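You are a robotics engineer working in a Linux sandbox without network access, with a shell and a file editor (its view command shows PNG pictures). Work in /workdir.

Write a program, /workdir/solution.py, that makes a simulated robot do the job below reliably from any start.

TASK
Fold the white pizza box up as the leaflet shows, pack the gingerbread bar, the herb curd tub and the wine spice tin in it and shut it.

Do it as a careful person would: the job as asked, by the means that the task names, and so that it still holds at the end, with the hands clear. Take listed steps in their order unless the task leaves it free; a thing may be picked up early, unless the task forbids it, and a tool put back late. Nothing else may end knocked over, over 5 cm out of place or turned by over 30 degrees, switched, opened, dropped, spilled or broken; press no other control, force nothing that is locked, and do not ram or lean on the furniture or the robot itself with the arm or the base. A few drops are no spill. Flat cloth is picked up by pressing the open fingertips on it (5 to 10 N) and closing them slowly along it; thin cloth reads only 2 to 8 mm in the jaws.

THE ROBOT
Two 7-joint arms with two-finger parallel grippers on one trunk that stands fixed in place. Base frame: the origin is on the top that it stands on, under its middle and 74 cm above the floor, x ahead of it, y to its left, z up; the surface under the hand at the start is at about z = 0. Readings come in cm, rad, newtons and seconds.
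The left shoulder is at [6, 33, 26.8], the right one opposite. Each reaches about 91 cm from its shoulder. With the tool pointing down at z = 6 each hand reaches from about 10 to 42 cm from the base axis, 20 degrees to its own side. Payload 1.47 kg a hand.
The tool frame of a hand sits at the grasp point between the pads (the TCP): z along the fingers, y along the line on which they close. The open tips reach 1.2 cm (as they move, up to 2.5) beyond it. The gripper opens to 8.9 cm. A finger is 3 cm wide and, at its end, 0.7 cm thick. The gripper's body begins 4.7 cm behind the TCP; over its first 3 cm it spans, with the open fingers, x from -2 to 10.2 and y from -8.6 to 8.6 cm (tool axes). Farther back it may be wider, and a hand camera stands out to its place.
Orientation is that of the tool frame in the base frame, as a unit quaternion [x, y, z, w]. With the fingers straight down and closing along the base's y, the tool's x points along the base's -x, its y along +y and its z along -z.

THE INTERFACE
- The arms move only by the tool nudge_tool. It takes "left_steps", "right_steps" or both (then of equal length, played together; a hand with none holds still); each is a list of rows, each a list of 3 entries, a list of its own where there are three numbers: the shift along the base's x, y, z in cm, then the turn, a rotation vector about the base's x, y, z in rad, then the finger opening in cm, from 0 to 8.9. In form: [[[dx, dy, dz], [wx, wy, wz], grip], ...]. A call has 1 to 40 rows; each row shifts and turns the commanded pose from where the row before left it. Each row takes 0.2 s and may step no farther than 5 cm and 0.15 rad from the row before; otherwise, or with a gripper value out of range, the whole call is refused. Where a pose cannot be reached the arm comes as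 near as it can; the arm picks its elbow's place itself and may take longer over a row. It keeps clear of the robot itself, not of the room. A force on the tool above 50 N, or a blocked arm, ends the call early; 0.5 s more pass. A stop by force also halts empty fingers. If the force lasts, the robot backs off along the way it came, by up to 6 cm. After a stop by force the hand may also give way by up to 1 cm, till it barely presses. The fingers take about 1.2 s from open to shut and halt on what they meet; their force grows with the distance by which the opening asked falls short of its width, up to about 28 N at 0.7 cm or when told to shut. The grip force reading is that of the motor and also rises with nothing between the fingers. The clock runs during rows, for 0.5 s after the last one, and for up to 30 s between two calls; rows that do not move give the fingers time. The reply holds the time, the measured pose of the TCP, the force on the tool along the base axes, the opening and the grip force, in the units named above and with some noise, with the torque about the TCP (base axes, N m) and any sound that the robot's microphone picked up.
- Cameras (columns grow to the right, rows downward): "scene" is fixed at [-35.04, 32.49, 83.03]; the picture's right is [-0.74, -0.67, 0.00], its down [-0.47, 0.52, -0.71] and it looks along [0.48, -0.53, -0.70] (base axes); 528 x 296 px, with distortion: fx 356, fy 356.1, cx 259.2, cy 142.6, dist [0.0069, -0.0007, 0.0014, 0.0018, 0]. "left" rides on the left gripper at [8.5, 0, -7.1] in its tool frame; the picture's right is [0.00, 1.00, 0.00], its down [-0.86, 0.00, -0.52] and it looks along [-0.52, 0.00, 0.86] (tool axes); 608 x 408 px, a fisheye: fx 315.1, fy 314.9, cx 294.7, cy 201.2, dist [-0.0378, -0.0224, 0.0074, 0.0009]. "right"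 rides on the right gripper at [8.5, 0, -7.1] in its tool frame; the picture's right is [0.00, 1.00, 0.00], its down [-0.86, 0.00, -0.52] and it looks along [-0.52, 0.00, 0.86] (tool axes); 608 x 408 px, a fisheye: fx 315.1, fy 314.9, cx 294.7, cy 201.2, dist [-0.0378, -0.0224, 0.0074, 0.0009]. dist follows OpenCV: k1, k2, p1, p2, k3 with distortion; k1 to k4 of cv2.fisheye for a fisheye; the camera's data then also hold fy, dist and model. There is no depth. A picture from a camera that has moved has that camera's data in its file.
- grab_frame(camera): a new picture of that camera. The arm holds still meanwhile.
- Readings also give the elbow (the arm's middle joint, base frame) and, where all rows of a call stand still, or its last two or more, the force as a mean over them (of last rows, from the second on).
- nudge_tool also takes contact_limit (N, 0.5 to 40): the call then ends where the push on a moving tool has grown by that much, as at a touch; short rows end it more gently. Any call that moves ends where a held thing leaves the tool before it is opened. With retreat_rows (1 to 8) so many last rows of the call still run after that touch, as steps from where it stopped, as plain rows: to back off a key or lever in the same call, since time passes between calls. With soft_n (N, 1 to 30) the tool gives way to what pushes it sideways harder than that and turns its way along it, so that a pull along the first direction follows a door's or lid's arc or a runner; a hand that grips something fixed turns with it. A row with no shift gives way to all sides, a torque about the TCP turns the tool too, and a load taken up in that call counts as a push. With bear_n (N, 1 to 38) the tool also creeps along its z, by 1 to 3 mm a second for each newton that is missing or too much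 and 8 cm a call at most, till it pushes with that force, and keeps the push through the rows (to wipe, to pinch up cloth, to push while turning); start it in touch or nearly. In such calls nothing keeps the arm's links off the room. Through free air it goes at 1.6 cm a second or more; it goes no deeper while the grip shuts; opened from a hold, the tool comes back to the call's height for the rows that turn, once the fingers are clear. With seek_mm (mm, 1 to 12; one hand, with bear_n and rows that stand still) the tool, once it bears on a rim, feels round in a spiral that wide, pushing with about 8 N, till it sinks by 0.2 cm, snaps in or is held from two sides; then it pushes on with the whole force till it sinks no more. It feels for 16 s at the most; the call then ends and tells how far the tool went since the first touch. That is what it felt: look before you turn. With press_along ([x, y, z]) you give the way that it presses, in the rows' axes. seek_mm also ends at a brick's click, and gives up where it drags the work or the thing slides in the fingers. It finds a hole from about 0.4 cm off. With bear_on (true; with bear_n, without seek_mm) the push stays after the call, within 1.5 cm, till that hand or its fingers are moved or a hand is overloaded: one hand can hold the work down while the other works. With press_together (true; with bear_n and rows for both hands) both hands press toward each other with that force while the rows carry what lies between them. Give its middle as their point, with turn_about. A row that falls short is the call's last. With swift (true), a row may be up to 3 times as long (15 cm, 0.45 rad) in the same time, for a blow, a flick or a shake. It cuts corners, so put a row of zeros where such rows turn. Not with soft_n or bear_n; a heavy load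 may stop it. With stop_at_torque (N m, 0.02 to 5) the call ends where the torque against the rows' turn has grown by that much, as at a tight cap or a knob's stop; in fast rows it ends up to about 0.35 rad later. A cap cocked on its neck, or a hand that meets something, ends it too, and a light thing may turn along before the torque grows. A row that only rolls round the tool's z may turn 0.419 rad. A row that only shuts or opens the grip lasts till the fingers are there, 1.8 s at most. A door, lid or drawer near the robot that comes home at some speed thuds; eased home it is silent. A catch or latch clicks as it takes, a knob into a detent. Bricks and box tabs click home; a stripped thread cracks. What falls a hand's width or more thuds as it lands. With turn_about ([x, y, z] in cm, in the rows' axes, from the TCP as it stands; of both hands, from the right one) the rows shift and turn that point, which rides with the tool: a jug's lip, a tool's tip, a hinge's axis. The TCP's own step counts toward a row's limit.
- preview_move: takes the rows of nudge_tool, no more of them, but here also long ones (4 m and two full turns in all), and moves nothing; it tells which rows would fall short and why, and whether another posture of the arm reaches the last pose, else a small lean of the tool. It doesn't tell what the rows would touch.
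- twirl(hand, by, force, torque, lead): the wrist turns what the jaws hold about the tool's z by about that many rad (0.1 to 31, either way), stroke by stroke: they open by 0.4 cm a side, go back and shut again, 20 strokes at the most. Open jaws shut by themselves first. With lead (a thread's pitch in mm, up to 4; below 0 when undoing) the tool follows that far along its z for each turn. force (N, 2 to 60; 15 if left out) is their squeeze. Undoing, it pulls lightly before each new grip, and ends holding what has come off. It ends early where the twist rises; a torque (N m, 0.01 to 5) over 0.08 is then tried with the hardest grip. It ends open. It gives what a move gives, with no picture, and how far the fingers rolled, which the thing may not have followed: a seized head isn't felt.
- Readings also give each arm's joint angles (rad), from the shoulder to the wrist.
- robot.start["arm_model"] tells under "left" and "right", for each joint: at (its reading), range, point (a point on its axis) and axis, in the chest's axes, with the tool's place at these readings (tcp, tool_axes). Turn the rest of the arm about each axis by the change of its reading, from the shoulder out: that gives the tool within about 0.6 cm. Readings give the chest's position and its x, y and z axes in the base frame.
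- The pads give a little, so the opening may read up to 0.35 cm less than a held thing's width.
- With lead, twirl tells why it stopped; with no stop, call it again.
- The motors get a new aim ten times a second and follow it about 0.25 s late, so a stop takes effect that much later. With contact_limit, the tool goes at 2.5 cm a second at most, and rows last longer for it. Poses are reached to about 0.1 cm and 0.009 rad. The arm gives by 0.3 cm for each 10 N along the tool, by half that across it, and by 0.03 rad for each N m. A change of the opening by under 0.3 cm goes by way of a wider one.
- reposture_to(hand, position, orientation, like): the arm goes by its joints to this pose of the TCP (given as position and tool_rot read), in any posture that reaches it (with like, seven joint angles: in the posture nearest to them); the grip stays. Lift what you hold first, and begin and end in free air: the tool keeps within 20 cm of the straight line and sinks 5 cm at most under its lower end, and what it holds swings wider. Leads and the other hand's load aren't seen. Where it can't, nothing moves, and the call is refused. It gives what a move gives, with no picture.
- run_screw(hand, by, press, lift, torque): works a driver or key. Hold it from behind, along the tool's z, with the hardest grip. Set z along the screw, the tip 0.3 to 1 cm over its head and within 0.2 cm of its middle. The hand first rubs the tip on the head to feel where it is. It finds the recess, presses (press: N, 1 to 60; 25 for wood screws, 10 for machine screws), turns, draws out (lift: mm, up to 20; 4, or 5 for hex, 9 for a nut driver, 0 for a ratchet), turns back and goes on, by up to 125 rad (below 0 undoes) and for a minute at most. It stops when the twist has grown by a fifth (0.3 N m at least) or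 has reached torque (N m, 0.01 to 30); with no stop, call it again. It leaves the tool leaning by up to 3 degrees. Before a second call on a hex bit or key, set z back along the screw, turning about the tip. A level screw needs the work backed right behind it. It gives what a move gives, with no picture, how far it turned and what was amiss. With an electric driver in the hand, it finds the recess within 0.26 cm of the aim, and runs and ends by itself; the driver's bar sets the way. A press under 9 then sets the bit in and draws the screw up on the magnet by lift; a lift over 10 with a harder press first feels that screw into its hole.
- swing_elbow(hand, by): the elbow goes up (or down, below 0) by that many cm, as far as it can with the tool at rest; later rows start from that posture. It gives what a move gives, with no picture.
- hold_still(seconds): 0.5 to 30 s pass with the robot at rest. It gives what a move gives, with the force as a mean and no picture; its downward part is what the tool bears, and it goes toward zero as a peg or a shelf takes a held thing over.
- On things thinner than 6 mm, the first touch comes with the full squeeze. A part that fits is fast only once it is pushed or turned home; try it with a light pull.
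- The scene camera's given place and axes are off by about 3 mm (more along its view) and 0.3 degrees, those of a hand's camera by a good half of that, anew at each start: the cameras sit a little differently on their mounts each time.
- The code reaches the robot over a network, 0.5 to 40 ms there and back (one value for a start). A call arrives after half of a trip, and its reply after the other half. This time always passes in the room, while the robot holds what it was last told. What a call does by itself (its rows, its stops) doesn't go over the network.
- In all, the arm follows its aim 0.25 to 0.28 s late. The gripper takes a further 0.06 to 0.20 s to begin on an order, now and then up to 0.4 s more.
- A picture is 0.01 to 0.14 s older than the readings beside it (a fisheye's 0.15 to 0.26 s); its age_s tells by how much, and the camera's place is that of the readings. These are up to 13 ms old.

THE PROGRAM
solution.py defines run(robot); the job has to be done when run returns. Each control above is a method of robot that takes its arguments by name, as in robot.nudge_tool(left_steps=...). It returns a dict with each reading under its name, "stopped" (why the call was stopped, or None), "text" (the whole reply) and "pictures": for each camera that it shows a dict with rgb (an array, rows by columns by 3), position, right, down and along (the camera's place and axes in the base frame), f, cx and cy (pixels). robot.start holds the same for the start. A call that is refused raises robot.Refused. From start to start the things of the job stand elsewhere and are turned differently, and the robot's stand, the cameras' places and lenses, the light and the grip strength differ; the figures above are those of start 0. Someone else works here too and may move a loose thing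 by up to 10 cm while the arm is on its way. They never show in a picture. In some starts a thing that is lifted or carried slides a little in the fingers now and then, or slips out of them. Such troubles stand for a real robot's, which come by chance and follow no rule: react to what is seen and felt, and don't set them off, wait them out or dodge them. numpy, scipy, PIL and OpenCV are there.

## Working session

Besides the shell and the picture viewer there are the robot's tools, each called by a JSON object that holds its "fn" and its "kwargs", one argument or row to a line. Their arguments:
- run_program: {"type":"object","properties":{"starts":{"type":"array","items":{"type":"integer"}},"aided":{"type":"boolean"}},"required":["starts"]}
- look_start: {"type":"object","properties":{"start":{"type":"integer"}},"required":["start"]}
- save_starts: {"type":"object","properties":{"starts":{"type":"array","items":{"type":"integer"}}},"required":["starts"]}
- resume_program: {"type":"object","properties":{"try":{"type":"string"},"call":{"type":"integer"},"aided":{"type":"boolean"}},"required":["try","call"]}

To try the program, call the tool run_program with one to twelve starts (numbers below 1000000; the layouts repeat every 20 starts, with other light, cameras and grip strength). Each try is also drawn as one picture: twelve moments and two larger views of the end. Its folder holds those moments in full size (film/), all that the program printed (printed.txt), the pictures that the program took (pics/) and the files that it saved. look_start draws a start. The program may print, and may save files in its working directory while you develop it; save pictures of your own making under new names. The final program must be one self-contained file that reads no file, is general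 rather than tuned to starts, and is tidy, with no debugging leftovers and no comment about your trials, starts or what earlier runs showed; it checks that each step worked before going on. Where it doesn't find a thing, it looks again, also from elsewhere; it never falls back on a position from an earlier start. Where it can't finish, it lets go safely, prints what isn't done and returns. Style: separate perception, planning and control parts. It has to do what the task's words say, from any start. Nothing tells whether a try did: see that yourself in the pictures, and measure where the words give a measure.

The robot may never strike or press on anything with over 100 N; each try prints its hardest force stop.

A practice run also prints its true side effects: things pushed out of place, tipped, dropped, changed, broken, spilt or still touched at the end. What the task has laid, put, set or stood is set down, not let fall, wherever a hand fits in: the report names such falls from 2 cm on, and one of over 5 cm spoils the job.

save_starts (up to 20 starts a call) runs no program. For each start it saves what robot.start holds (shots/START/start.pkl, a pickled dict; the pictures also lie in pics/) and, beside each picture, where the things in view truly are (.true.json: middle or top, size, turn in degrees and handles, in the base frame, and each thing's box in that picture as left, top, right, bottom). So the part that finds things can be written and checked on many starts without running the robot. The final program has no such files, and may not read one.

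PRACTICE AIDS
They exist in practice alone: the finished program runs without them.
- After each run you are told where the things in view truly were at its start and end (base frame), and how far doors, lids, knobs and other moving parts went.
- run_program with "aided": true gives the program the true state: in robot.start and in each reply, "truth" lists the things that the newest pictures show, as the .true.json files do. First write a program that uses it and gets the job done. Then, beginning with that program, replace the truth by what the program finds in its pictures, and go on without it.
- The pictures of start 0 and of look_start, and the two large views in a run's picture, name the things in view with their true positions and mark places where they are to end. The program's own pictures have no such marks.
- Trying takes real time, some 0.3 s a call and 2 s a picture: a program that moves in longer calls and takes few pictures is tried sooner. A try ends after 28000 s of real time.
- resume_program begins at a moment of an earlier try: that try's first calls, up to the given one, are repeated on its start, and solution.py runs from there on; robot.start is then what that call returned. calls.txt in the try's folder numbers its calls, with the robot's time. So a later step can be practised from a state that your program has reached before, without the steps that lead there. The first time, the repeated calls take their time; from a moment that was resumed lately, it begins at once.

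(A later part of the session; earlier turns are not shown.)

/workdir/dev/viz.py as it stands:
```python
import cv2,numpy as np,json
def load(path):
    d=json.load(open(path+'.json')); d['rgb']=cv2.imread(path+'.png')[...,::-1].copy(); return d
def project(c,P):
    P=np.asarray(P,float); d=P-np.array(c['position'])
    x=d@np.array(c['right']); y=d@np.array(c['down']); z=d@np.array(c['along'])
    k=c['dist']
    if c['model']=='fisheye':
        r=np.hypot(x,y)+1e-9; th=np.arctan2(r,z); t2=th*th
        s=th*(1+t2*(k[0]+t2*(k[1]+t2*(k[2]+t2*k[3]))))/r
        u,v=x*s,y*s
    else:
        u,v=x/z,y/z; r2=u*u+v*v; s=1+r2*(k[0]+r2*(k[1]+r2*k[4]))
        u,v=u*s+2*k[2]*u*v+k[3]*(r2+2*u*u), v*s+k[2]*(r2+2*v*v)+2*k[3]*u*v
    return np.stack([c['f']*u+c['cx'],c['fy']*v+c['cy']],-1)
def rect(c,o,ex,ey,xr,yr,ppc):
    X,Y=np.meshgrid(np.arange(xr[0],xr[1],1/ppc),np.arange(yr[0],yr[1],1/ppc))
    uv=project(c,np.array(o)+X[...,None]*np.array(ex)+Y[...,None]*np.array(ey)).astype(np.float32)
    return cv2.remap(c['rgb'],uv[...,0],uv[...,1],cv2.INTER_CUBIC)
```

```bash
cd /workdir; cat src/40_motions.py
```

```text
# ======================================================================================
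# Planning: what one hand can do to the box, in the box frame
# ======================================================================================

class Motion:
    """Its keys are the ways that span it, from the one it hovers at to the one it leaves at.

    It may touch the panels in touches, and cost is what speaks against it at any place.
    """
    keys = ()
    touches = ()
    cost = 0.0


def slope(angle):
    """The direction that rises from Y by this angle."""
    return vec(0, cos(angle), sin(angle))


def lid_point(back, lid, along, inward=0.0):
    """A point so far along the lid from its hinge, and so far off its inner face."""
    return (vec(0, END_Y, CARD / 2) + WALL * slope(back) + along * slope(back + lid)
            + inward * slope(back + lid + 90))


def finger_corner(point, rotation, toward):
    """The way that puts on a point the wide edge of the closed fingers that faces a direction."""
    return tip_at(point, rotation, along=FINGER_THICKNESS * np.sign(rotation[:, 1] @ toward))


class Press(Motion):
    """Closed fingers that hold a flat panel down."""

    def __init__(self, x, y, camera, lean=0 * Z):
        rotation = down(camera, lean)
        lowest = PAD_HALF_WIDTH * abs(rotation[2, 0]) + FINGER_THICKNESS * abs(rotation[2, 1])
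        self.contact = tip_at(vec(x, y, CARD + lowest), rotation)
        self.keys = [self.contact.backed(8), self.contact]
        self.cost = length(lean) / 40


class PadStroke(Motion):
    """The pad of the outer finger at a panel's free edge, in the plane across a hinge."""

    def __init__(self, hinge, outward, camera):
        self.hinge, self.outward = hinge, outward
        self.rotation = down(camera, 6 * outward)

    def at(self, out, up, grip):
        along = np.sign(self.rotation[:, 1] @ self.outward) * grip / 2
        return tip_at(self.hinge + out * self.outward + up * Z, self.rotation, grip, along=along)


class Peel(PadStroke):
    """Pushes on the edge of a flat panel and lifts it by friction, which breaks its crease.

    The arc lists the angles that the edge goes through, with the slack that it is given there.
    """

    def __init__(self, hinge, outward, camera, reach, grip, push, arc, touches):
        super().__init__(hinge, outward, camera)
        self.reach, self.grip, self.push, self.arc, self.touches = reach, grip, push, arc, touches
        self.start = reach + 0.9
        self.keys = [self.at(self.start, 8, grip), self.at(self.start, 0, grip),
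                     self.lift(reach - 1, 0)[-1], self.at(self.start, 8, grip)]

    def lift(self, out, up):
        return [self.at((out + slack) * cos(angle), up + (out + slack) * sin(angle), self.grip)
                for angle, slack in self.arc]

    def leave(self):
        return [self.at(self.reach - 0.9, 3.8, self.grip), self.at(self.start, 3.6, self.grip)]


def side_peel(sx, y, camera):
    arc = ((4, 0), (14, -0.1), (28, -0.1), (42, -0.05), (52, 0))
    return Peel(vec(sx * SIDE_X, y, 0), sx * X, camera, WALL, 4.5, 14, arc, [side_of(sx)])


def front_peel(x, camera):
    arc = ((3, 0), (10, 0), (20, 0.05), (30, 0.1), (40, 0.15), (50, 0.25), (60, 0.3))
    return Peel(vec(x, -13.85, 0), -Y, camera, 5.15, 5.0, 12, arc, ["inner wall"])


class SideFold(PadStroke):
    """Takes a lifted side far past upright, so that it springs back to upright."""

    def __init__(self, sx, y, camera):
        super().__init__(vec(sx * SIDE_X, y, 0), sx * X, camera)
        self.touches = [side_of(sx), ear_of(sx, -1), ear_of(sx, 1)]
        self.rise = [self.at(out, up, 3.5) for out, up in (
            (5.6, 0.55), (4.6, 0.55), (4.15, 1.2), (3.75, 1.8), (3.35, 2.3), (2.8, 2.8), (2.1, 3.1))]
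        self.rise += [self.face(angle) for angle in (75, 90, 105, 120, 130, 140, 150, 158)]
        self.keys = [self.at(5.7, 8, 3.5), self.rise[0], self.face(90), self.face(165), self.at(1.2, 8, 2.5)]

    def face(self, angle):
        radius = 3.9 + 0.02 * max(angle - 158, 0)
        return self.at(radius * cos(angle) + 0.15 * sin(angle),
                       0.15 + radius * sin(angle) - 0.15 * cos(angle), 2.5)


class EarFold(Motion):
    """Closed fingers that swing an ear far in, so that it springs back to square."""

    def __init__(self, sx, sy, camera, now):
        self.sx, self.sy, self.rotation = sx, sy, down(camera)
        self.touches = [ear_of(sx, sy), side_of(sx)]
        self.cost = abs(camera @ Y)
        self.swing = [self.at(angle) for angle in np.arange(163, min(now, 60) - 26, -11)[::-1]]
        self.release = [self.at(angle) for angle in (147, 129, 111, 93, 75)]
        self.keys = [self.swing[0].shifted(6.5 * Z), self.swing[0], self.at(70), self.swing[-1],
                     self.at(75).shifted(6.5 * Z)]

    def at(self, angle):
        along = cos(angle) * self.sy * Y - sin(angle) * self.sx * X
        behind = sin(angle) * self.sy * Y + cos(angle) * self.sx * X
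        clear = np.abs(behind @ self.rotation) @ (PAD_HALF_WIDTH, FINGER_THICKNESS, 0) + CARD / 2
        return tip_at(vec(self.sx * SIDE_X, self.sy * EAR_Y, 1.2) + 4 * along + clear * behind, self.rotation)


class FrontRoll(Motion):
    """The narrow side of the closed fingers rolls the front wall over the ears, into its slots."""

    touches = ["front wall", "wall top", "inner wall", ear_of(-1, -1), ear_of(1, -1)]

    def __init__(self, sx, tilt):
        def at(x, out, up, lean, edge, tilted=0):
            rotation = down(-Y, -lean * Y + tilted * X)
            return tip_at(vec(sx * x, -END_Y - out, up), rotation, across=edge * PAD_HALF_WIDTH)

        self.cost = abs(tilt) / 40
        self.rise = [at(4.4, out, up, 8, -1, tilt) for out, up in (
            (11.85, 0.45), (9.6, 0.45), (9, 1.8), (8.3, 3.1), (6.6, 5), (4.3, 6.4))]
        self.rise += [at(3, 1.5, 7.2, 8, -1, tilt), at(2, -1, 7.6, 8, -1)]
        self.roll = [at(1, -2.6, 7.3, 10, -1), at(1, -3.9, 6.4, 12, -1)]
        self.roll += [at(1, out, up, lean, 1) for out, up, lean in (
            (-3.7, 5.7, 12), (-3.6, 4.6, 10), (-3.2, 3.3, 6), (-2.5, 2.3, 2), (-2.6, 1.6, 0),
            (-2.7, 0.8, 0), (-2.6, 0.42, 0))]
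        self.shove = [at(1, out, 0.42, 0, 1) for out in (-1.6, -0.6, -0.1, 0.4)]
        self.leave = [at(1, -2.5, 0.8, 0, 1), at(1, -3.5, 4, 0, 1), at(1, -3.5, 7, 6, 1)]
        self.keys = [self.rise[0].shifted(7 * Z), self.rise[0], self.rise[-1], self.roll[2],
                     self.roll[3], self.roll[-1], self.on_rim(sx, 8)]

    @staticmethod
    def on_rim(x, height):
        return tip_at(vec(x, -8.2, height), down(-Y))


def tilted(way, tilt):
    """A way that rides with the tray as that is tipped onto its front edge."""
    return way.carried(turn_about(-8.8 * Y, X, tilt))


class SideGrip(Motion):
    """Pinches an upright side from above, to slide the box."""

    def __init__(self, sx, y, camera):
        self.grasp = tip_at(vec(sx * SIDE_X, y, 2.2), down(camera))
        self.keys = [self.grasp.shifted(6 * Z).opened(3.5), self.grasp.opened(3.5)]
        self.touches = [side_of(sx)]
        self.cost = abs(y) / 20


class TrayTilt(Motion):
    """Pinches the front wall to tip the tray, which lifts the flap, and then holds the base."""

    TILT = 20

    def __init__(self, sx, camera):
        fingers = -cos(10) * Z - sin(10) * sx * X
        self.grasp = tip_at(vec(4.5 * sx, -8.3, 1.6), pointing(fingers, camera))
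        self.above = self.grasp.shifted(6 * Z).opened(3.5)
        self.press = Press(0, -1, camera, -8 * Y)
        self.keys = [self.above, self.grasp.opened(3.5), tilted(self.grasp, self.TILT), *self.press.keys[::-1]]
        self.touches = FrontRoll.touches


class FlapGrip(Motion):
    """Pinches the flap from its free edge, and with it sets the back wall, the lid and the flap.

    A stance is the three angles. The hand is skewed sideways, so that it passes the other one.
    """

    touches = ["lid", "flap", wing_of(-1), wing_of(1)]

    def __init__(self, skew, camera, capture, stances, tilt=0):
        self.skew, self.camera, self.stances, self.tilt = skew, camera, stances, tilt
        self.opening = 7.0 if tilt else 5.0
        self.capture = capture
        self.grasp = tilted(self.at(capture), tilt)
        self.cost = abs(abs(skew) - 25) / 30
        self.keys = [self.grasp.backed(7).opened(self.opening), self.grasp.opened(self.opening),
                     *map(self.at, stances), self.at(stances[-1]).backed(7).opened(4)]

    def at(self, stance, slack=0.0):
        back, lid, flap = stance
        edge = slope(back + lid + flap)
        point = (lid_point(back, lid, LID + slack) + (1.2 + 0.75 * abs(sin(self.skew))) * edge
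                 + 2 * np.sign(self.skew) * X)
        return tip_at(point, pointing(-cos(self.skew) * edge - sin(self.skew) * X, self.camera))


class WingGrip(Motion):
    """Pinches a wing of the raised lid and rolls it far in."""

    def __init__(self, sx, sense, back, lid, now):
        self.sx, self.sense, self.back, self.lid = sx, sense, back, lid
        self.touches = [wing_of(sx), "lid", "flap"]
        self.cost = 0.3 * (sense > 0)
        first = max(35, now)
        self.grasp = self.at(first)
        self.roll = [self.at(angle) for angle in stages(first, 125, 7)]
        self.release = [self.at(angle) for angle in (110, 95, 80, 68)]
        self.keys = [self.grasp.backed(6).opened(6.5), self.grasp.opened(6.5), self.at(80),
                     self.roll[-1], self.release[-1].backed(7).opened(2.5)]

    def at(self, angle):
        across = cos(angle) * self.sx * X + sin(angle) * slope(self.back + self.lid + 90)
        fingers = -cos(48) * slope(self.back + self.lid) - sin(48) * across
        point = lid_point(self.back, self.lid, 8.7) + self.sx * WING_X * X + 2.4 * across
        return tip_at(point, pointing(fingers, self.sense * across))


class WingPeg(Motion):
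    """One of two closed hands that squeeze the wings and carry the lid until they are inside.

    A stance is the angles of the back wall and the lid, and how far the hands pull ahead of
    them, which keeps the back wall upright so that the wings pass the back ears.
    """

    STANCES = ((55, 30, 0.4), (72, 42, 1.0), (86, 52, 1.6), (90, 62, 2.0), (90, 73, 2.2))

    def __init__(self, sx, back, lid):
        self.sx, self.start = sx, (back, lid, 0)
        self.touches = ["lid", "flap", wing_of(sx), side_of(sx)]
        self.beside = self.at(self.start, 12)
        self.keys = [self.beside.shifted(5 * Z), self.beside, self.at(self.start), self.at(self.STANCES[1]),
                     self.at(self.STANCES[-1], 9.8), self.at(self.STANCES[-1], 11).shifted(7 * Z)]

    def at(self, stance, out=7.15):
        back, lid, pull = stance
        point = lid_point(back, lid, 10.5, 2.0) + self.sx * out * X - pull * Y
        return tip_at(point, down(self.sx * X, 5 * self.sx * X), across=-PAD_HALF_WIDTH)


def closing_lid_point(ajar, along, outward=0.0):
    """A point along the lid, and off it, as it stands ajar by an angle on the upright back wall."""
    return vec(0, 8.85, 4.95) + along * slope(180 - ajar) + outward * slope(90 - ajar)


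class LidFinger(Motion):
    """Closed fingers that press the lid down."""

    touches = ["lid", "back wall", wing_of(-1), wing_of(1)]

    def __init__(self, camera, lean, ajar):
        self.rotation = down(camera, 12 * Y + lean * X)
        self.cost = abs(lean) / 20
        self.keys = [self.at(ajar, 5, 5), self.at(10), self.at(8, 5, 7)]

    def at(self, ajar, along=5.0, outward=0.0):
        lift = PAD_HALF_WIDTH * abs(self.rotation[2, 0]) * Z
        return finger_corner(closing_lid_point(ajar, along, outward) + lift, self.rotation, -Y)


class FlapFinger(Motion):
    """Closed fingers that fold the flap under the lid and guide it behind the front wall."""

    touches = ["lid", "flap", "front wall", "wall top", "inner wall"]

    def __init__(self, camera, lean, overshoot):
        self.rotation, self.overshoot = down(camera, -12 * Y + lean * X), overshoot
        self.cost = abs(lean) / 40
        self.keys = [self.at(22, 20, 4), self.at(22, 85), self.at(12, 88),
                     self.at(12, 88).shifted(7 * Z - 5 * Y)]

    def at(self, ajar, droop, off=0.0):
        point = (closing_lid_point(ajar, LID) + 2.9 * slope(180 + droop) + (0.15 + off) * slope(90 + droop)
                 + self.overshoot * np.clip((droop - 45) / 40, 0, 1) * Y)
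        return finger_corner(np.maximum(point, (-np.inf, -np.inf, 5.7)), self.rotation, Y)


def grasp_on(good, azimuth, pitch):
    """The way that grips a good, in the good's frame, leaning by pitch toward the camera."""
    rotation = down(heading(azimuth), pitch * heading(azimuth))
    height = max(good.grasp_height, 0.3 + PAD_HALF_WIDTH * abs(sin(pitch)))
    point = height * Z + (good.height / 2 - height) * np.tan(np.radians(-pitch)) * heading(azimuth)
    return tip_at(point, rotation, good.width)


class Berthing(Motion):
    """Sets a good down at its berth in the box."""

    def __init__(self, good, azimuth, pitch):
        self.azimuth, self.pitch = azimuth, pitch
        self.grasp = grasp_on(good, azimuth, pitch).shifted(good.berth).opened(good.width + 0.8)
        self.keys = [self.grasp.shifted(7 * Z), self.grasp]
        self.cost = abs(pitch) / 30


# ======================================================================================
# Planning: the steps of the leaflet
# ======================================================================================

class Step(namedtuple("Step", "name action casts shapes outcomes doubts")):
    """One thing to do to the box.

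    A cast is one choice of (hand, motion) pairs that does it, by the action of that name. Shapes
    are folds that the box goes through, outcomes those it may be left in (the wanted one first),
    and doubts the spreads of the angles that are measured afterwards.
    """


def either_way(workers, helpers):
    return [((hand, worker), (other(hand), helper))
            for worker in workers for helper in helpers for hand in HANDS]


def peel_side(sx):
    name, casts = side_of(sx), []
    for y in (-4.5, 0, 4.5):
        holders = [Press(-sx * x, 0.8 * y, s * Y, -sx * lean * X)
                   for s in SIGNS for x, lean in ((2.5, 12), (1.5, 20))]
        casts += either_way([side_peel(sx, y, s * Y) for s in SIGNS], holders)
    return Step(f"lift the {name}", "peel", casts, [{name: 10}, {name: 52}],
                [{name: 19}, {}], {name: 12})


def fold_side(sx):
    name, casts = side_of(sx), []
    for y in (-4.5, -3, 3, 4.5):
        holders = [Press(-sx * x, -np.sign(y) * across, s * Y, -sx * lean * X)
                   for s in SIGNS for x, across, lean in ((6, 3, 12), (4, 2, 20), (4, 4, 12))]
        casts += either_way([SideFold(sx, y, s * Y) for s in SIGNS], holders)
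    return Step(f"fold up the {name}", "fold_side", casts, [{name: 10}, {name: 60}, {name: 140}],
                [{name: 92}, {name: 55}, {}], {name: 10})


def fold_ear(box, sx, sy):
    name, cameras = ear_of(sx, sy), (X, -X, Y, -Y)
    workers = [EarFold(sx, sy, camera, box.angles[name]) for camera in cameras]
    holders = [Press(x, -sy * y, camera) for x, y in ((0, 7.5), (0, 11), (-4 * sx, 6)) for camera in cameras]
    return Step(f"fold in the {name}", "fold_ear", either_way(workers, holders), [{}],
                [{name: 82}, {}], {name: 12, side_of(sx): 4})


def front_holders(x):
    return [Press(x, 6.5, camera, lean) for camera in (Y, X, -X) for lean in (15 * X, -15 * X, 12 * Y, 0 * Z)]


def peel_front():
    casts = [cast for sx in SIGNS for cast in either_way(
        [front_peel(4.4 * sx, s * X) for s in SIGNS], front_holders(3.5 * sx))]
    curled = {"front wall": 2, "wall top": 8, "inner wall": 8}
    return Step("lift the front wall", "peel", casts, [{"front wall": 5, "wall top": 40}],
                [curled, {}], dict.fromkeys(curled, 8))


def roll_front():
    def folds(front, top, inner):
        return {"front wall": front, "wall top": top, "inner wall": inner}

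    casts = [cast for sx in SIGNS for cast in either_way(
        [FrontRoll(sx, tilt) for tilt in (-8, 0, 8)], front_holders(2 * sx))]
    return Step("roll the front wall into its slots", "roll_front", casts,
                [folds(10, 0, 0), folds(50, 10, 10), folds(90, 20, 20)],
                [folds(90, 83, 96), folds(70, 45, 45), folds(30, 15, 15), {}], folds(8, 8, 8))


def lid_folds(back, lid, flap=None):
    return {"back wall": back, "lid": lid, **({} if flap is None else {"flap": flap})}


def flap_grips(capture, stances, skews, tilt=0):
    return [FlapGrip(s * skew, camera, capture, stances, tilt)
            for skew in skews for s in SIGNS for camera in (X, -X)]


def raise_lid(box):
    """From flat the tray is tipped to offer the flap; a lid that stands a little is taken as it is."""
    stances = [(25, 10, 15), (50, 20, 5), (70, 22, -8), (88, 20, -15), (60, 16, -10), (40, 10, 0)]
    now = tuple(box.angles[name] for name in lid_folds(0, 0, 0))
    if lid_point(*now[:2], LID)[2] < 6:
        workers = flap_grips((now[0] - 5, now[1] - 4, 34), stances, (10, 25), TrayTilt.TILT)
        helpers = [TrayTilt(sx, s * X) for sx in SIGNS for s in SIGNS]
    else:
        workers, helpers = flap_grips(now, stances, (10, 25)), lid_holders()
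    return Step("raise the back wall and the lid", "raise_lid", either_way(workers, helpers),
                [lid_folds(6, 0), lid_folds(20, 0), lid_folds(50, 20), lid_folds(88, 20)],
                [lid_folds(39, 6, 0), lid_folds(15, 3, 0), {}], lid_folds(12, 10, 12))


def lid_holders():
    return [Press(x, -2, camera, -8 * Y) for x in (-3, 3) for camera in (X, -X, -Y)]


def fold_flap(box):
    now = tuple(box.angles[name] for name in lid_folds(0, 0, 0))
    stances = [(56, 48, -10), (38, 20, 30), (35, 14, 75), (34, 14, 115), (38, 19, 60)]
    return Step("crease the lid and fold in the flap", "fold_flap",
                either_way(flap_grips(now, stances, (25, 40)), lid_holders()),
                [{}, lid_folds(56, 48), lid_folds(34, 14)],
                [lid_folds(39, 15, 58), lid_folds(39, 15, 20), {}], lid_folds(8, 8, 15))


def fold_wing(box, sx):
    name = wing_of(sx)
    workers = [WingGrip(sx, s, box.angles["back wall"], box.angles["lid"], box.angles[name]) for s in SIGNS]
    holders = [Press(-3 * sx, -3.5, camera, lean) for camera in (X, -X, -Y) for lean in (0 * Z, -10 * Y)]
    return Step(f"fold in the {name}", "fold_wing", either_way(workers, holders), [{}],
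                [{name: 64}, {name: 30}, {}], {name: 12, **lid_folds(5, 5)})


def berth(good, hand, pitches):
    casts = [((hand, Berthing(good, azimuth, pitch)),) for azimuth in (0, 180) for pitch in pitches]
    return Step(f"pack the {good.name}", None, casts, [{}], [{}], {})


HALF_SHUT = {**lid_folds(85, 66), wing_of(-1): 88, wing_of(1): 88}
SHUT = {**HALF_SHUT, **lid_folds(88, 92, 87)}


def lower_lid(box):
    pegs = [WingPeg(sx, box.angles["back wall"], box.angles["lid"]) for sx in SIGNS]
    return Step("lower the lid with its wings inside", "lower_lid", either_way(pegs[:1], pegs[1:]),
                [{}, lid_folds(72, 42), HALF_SHUT], [HALF_SHUT, lid_folds(50, 35), {}], lid_folds(8, 12, 12))


def tuck_flap(box, overshoot):
    ajar = 180 - box.angles["back wall"] - box.angles["lid"]
    guides = [FlapFinger(s * X, lean, overshoot) for s in SIGNS for lean in (-10, 0, 10)]
    pressers = [LidFinger(s * X, lean, ajar) for s in SIGNS for lean in (-8, 0, 8)]
    return Step("tuck in the flap", "tuck_flap", either_way(guides, pressers), [{}],
                [SHUT, {**HALF_SHUT, **lid_folds(87, 78, 65)}, {}, lid_folds(45, 30)], lid_folds(4, 8, 12))


def shut_lid():
    pressers = [LidFinger(s * X, lean, 8) for s in SIGNS for lean in (-8, 0, 8)]
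    for presser in pressers:
        presser.keys = [presser.at(8, 13, 5), presser.at(0, 13), presser.at(8, 13, 5)]
    return Step("press the lid shut", "shut_lid", [((hand, p),) for p in pressers for hand in HANDS],
                [{}], [SHUT, {}], lid_folds(4, 8, 12))
```

```bash
cd /workdir; cat src/60_control.py; cat dev/per1.py; cat dev/layouts.py; cat dev/l.sh dev/m.sh 2>/dev/null
```

```text
# ======================================================================================
# Control
# ======================================================================================

class Slipped(Trouble):
    """What a hand carried has left its fingers."""


class Hands:
    """Sends paths to the robot and keeps its latest readings and commanded poses."""

    ROWS_PER_CALL = 40

    def __init__(self, robot):
        self.robot = robot
        self.reading = robot.start
        self.aim = {hand: Way(self.pose(hand), self.width(hand)) for hand in HANDS}
        self.carrying = None
        self.clicks = 0

    def pose(self, hand):
        rotation = Rotation.from_quat(self.reading[hand + "_tool_rot"]).as_matrix()
        return pose(rotation, self.reading[hand + "_position"])

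    def joints(self, hand):
        return np.array(self.reading[hand + "_joint angles"])

    def force(self, hand):
        return np.array(self.reading[hand + "_ft_force"])

    def width(self, hand):
        return float(np.clip(self.reading[hand + "_width"], 0, 8.9))

    def picture(self, camera):
        return self.robot.grab_frame(camera=camera)["pictures"][camera]

    def move(self, paths, step=3.0, settle=0, **options):
        """Leads one hand or both through lists of ways, in rows of at most step cm."""
        rows = self._rows(paths, step, settle)
        for _ in range(4):
            rows = self._play(rows, options)
            if not rows:
                return
        raise Trouble("a move was stopped again and again")

    def touch(self, hand, way, force):
        """Goes toward a way until the hand meets something, and tells whether it did."""
        self._send(self._rows({hand: [way]}, 0.25, 0)[:self.ROWS_PER_CALL], contact_limit=force)
        return bool(self.reading["stopped"])

    def reposture(self, hand, joints, goal):
        """Takes a hand to a pose by its joints, and tells whether the robot could."""
        try:
            self.reading = self.robot.reposture_to(
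                hand=hand, position=goal[:3, 3].tolist(), like=joints.tolist(),
                orientation=Rotation.from_matrix(goal[:3, :3]).as_quat().tolist())
        except self.robot.Refused:
            return False
        self._resync(HANDS if self.reading["stopped"] else [hand])
        if self.reading["stopped"]:
            raise Trouble(self.reading["stopped"])
        return True

    def _rows(self, paths, step, settle):
        """Cuts paths into rows, each a way for each hand, with the hands in step."""
        now, rows = {hand: self.aim[hand] for hand in paths}, []
        for index in range(max(map(len, paths.values()))):
            goal = {hand: path[min(index, len(path) - 1)] for hand, path in paths.items()}
            gaps = [difference(now[hand].pose, goal[hand].pose) for hand in paths]
            count = int(max(max(length(d) / step, length(turn) / 0.12) for d, turn in gaps)) + 1
            poses = {hand: between(now[hand].pose, goal[hand].pose, count) for hand in paths}
            rows += [{hand: Way(poses[hand][k], goal[hand].grip) for hand in paths}
                     for k in range(count)]
            now = goal
        return rows + [now] * settle

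    def _play(self, rows, options):
        """Plays rows, and returns those that are left after a harmless stop."""
        for first in range(0, len(rows), self.ROWS_PER_CALL):
            aims = dict(self.aim)
            self._send(rows[first:first + self.ROWS_PER_CALL], **options)
            stop = self.reading["stopped"]
            if not stop:
                continue
            if "held thing left" not in stop:
                raise Trouble(stop)
            if self.carrying and f"{self.carrying} hand" in stop:
                raise Slipped("the load slipped out of the fingers")
            done = re.search(r"row (\d+)", self.reading["text"])
            rest = [{**aims, **row} for row in rows[first + (int(done[1]) - 1 if done else 0):]]
            return self._rows({hand: [way] for hand, way in rest[0].items()}, 0.5, 0) + rest[1:]
        return []

    def _send(self, rows, **options):
        steps = {}
        for hand in rows[0]:
            ways = [self.aim[hand]] + [row[hand] for row in rows]
            steps[hand + "_steps"] = [
                [part.tolist() for part in difference(a.pose, b.pose)] + [float(b.grip)]
                for a, b in zip(ways, ways[1:])]
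        self.reading = self.robot.nudge_tool(**steps, **options)
        self.aim.update(rows[-1])
        self.clicks += self.reading["text"].count("click")
        short = "out of reach" in self.reading["text"]
        if self.reading["stopped"]:
            self._resync(HANDS)
        elif short or "bear_n" in options:
            self._resync(rows[0])
        if short:
            raise Trouble("an arm could not reach its pose")

    def _resync(self, hands):
        for hand in hands:
            self.aim[hand] = Way(self.pose(hand), self.aim[hand].grip)
import sys,glob,time; sys.path.insert(0,'dev')
exec(''.join(open(f).read() for f in sorted(glob.glob('src/[0-3]*.py'))))
from layouts import L
import viz
np.set_printoptions(precision=2,suppress=True,linewidth=200)
def balls(d,qs,room,g=0):
    B=[Arm(d['arm_model'][h],vec(0,0,26.8)).balls(np.array(qs[h]),g) for h in HANDS]
    if room: B.append(room.stand_balls())
    return np.concatenate([b[0] for b in B]),np.concatenate([b[1] for b in B])+.3
SH=[vec(6,33,26.8),vec(6,-33,26.8)]
if __name__=='__main__':
  for s in range(20):
    T,d=L(s); b=balls(d,{h:d[h+'_joint angles'] for h in HANDS},None,8.9)
    print(s,find_table([View(p,b) for p in d['pictures'].values()]),end=' | ' if s%3<2 else '\n')
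  print()
  for s in (2,4,9,13):
    T,d=L(s); fs=sorted(glob.glob(f'runs/054_start{s}/pics/*.png'))[3:]; cs=[viz.load(f[:-4]) for f in fs]
    q1=[-0.57,-0.96,-0.02,2.57,0.65,1.92,-2.04]; q2=[-0.7,-0.55,-0.05,2.14,0.12,1.74,-2.29]
    room=Room(None,SH); t0=time.time()
    V=[View(c,balls(d,{h:(q2 if i in(2,3) else q1) for h in HANDS},room)) for i,c in enumerate(cs)]
    room.table=find_table(V); t1=time.time()
    room.leaflet=find_leaflet(V[:2]+V[6:],room); t2=time.time()
    print(s,room.table,'leaf',room.leaflet,T['leaflet']['centre'],T['leaflet']['yaw'])
    M=room.leaflet_sheets(room.leaflet)
    box=find_box(V[:2]+V[6:],room,Box(np.zeros(3),dict.fromkeys(PANELS,0)),M); t3=time.time()
    b2=refit_box(V[:2],room,[box],{},M); t4=time.time()
    print('  box',box.place,b2.place,T['white pizza box']['centre'],T['white pizza box']['yaw']%360,fits(V[:2],room,b2.solids(),M),[refit_box([v],room,[b2],{},M).place for v in (V[0],V[1],V[6])])
    for g in GOODS.values(): print('  ',g.name,find_good(V[:4]+V[6:],g,*room.table),T[g.name]['centre'],T[g.name]['yaw']%180)
    print('  t',np.diff([t0,t1,t2,t3,t4,time.time()]))
import json,pickle,numpy as np,cv2
half=[(0,-18.7),(2.6,-18.7),(2.6,-19),(6.2,-19),(6.2,-18.7),(7.5,-18.7),(7.8,-14.2),(8.3,-13.5),(8.4,-14),(11.8,-14),(12.8,-12.2),(12.95,-8.35),(12.95,8.35),(12.8,12.2),(11.8,14),(8.4,14),(7.75,14.2),(8.95,15),(10.05,16),(10.85,17),(11.65,18.5),(11.65,27.7),(7.75,29.1),(7.15,29.75),(6,33.7),(0,33.7)]
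out=np.array(half+[(-x,y) for x,y in half[::-1]])
def L(s):
    T={}
    for c in ('scene','left','right'):
        for t in json.load(open(f'shots/{s}/pics/000_{c}.true.json'))['things']: T[t['name']]=t
    return T,pickle.load(open(f'shots/{s}/start.pkl','rb'))
if __name__=='__main__':
  ims=[]
  for s in range(20):
    T,d=L(s); k=3.2
    im=np.full((230,400,3),255,np.uint8)
    px=lambda P:np.int32(np.c_[(55-np.atleast_2d(P)[:,1])*k,(60-np.atleast_2d(P)[:,0])*k])
    def put(P,t,col):
        a=np.radians(t['yaw']); R=np.array([[np.cos(a),-np.sin(a)],[np.sin(a),np.cos(a)]])
        cv2.polylines(im,[px(np.array(P)@R.T+t['centre'][:2])],True,col,1,cv2.LINE_AA)
    rc=lambda t:np.array([(1,1),(1,-1),(-1,-1),(-1,1)])*np.array(t['size'][:2])/2
    for n,t in T.items():
        if n=='white pizza box': put(out,t,(0,0,0)); put(rc(t),t,(128,128,128))
        elif n in('leaflet','gingerbread bar'): put(rc(t),t,(200,0,0) if n=='leaflet' else (0,90,160))
        elif n in('herb curd tub','wine spice tin'): cv2.circle(im,tuple(map(int,px(t['centre'][:2])[0])),int(2.7*k),(0,160,0) if 'herb' in n else (0,0,200),-1)
        elif 'size' in t and 'inside' not in n: print(s,n,t)
    for c,r in (((0,0),5),((6,33),6.5),((6,-33),6.5)): cv2.circle(im,tuple(map(int,px(c)[0])),int(r*k),(90,90,90),-1)
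    for h in('left','right'): cv2.drawMarker(im,tuple(map(int,px(d[h+'_position'][:2])[0])),(200,0,200),cv2.MARKER_CROSS,8)
    cv2.putText(im,str(s),(4,16),0,.6,(0,0,0),1); cv2.rectangle(im,(0,0),(399,229),(200,200,200)); ims.append(im)
    print(s,[ (n[:4],t['centre'][:2],t['yaw']) for n,t in T.items() if 'centre' in t and 'size' in t], d['pictures']['scene']['position'])
  cv2.imwrite('tmp/a.png',np.vstack([np.hstack(ims[i:i+4]) for i in range(0,20,4)]))
#!/bin/bash
d=$(ls -d /workdir/runs/* | tail -1); [ -n "$1" ] && d=$(ls -d /workdir/runs/$(printf %03d $1)_*)
echo $d; cat $(find $d -name log.txt) | cut -c1-${2:-200} | sed 's/  */ /g; s/\[ /[/g'; tail -20 $d/printed.txt
#!/bin/bash
cd /workdir; python3 dev/mont.py $(ls runs | tail -1 | cut -c1-3 | sed 's/^0*//') "$@"
```

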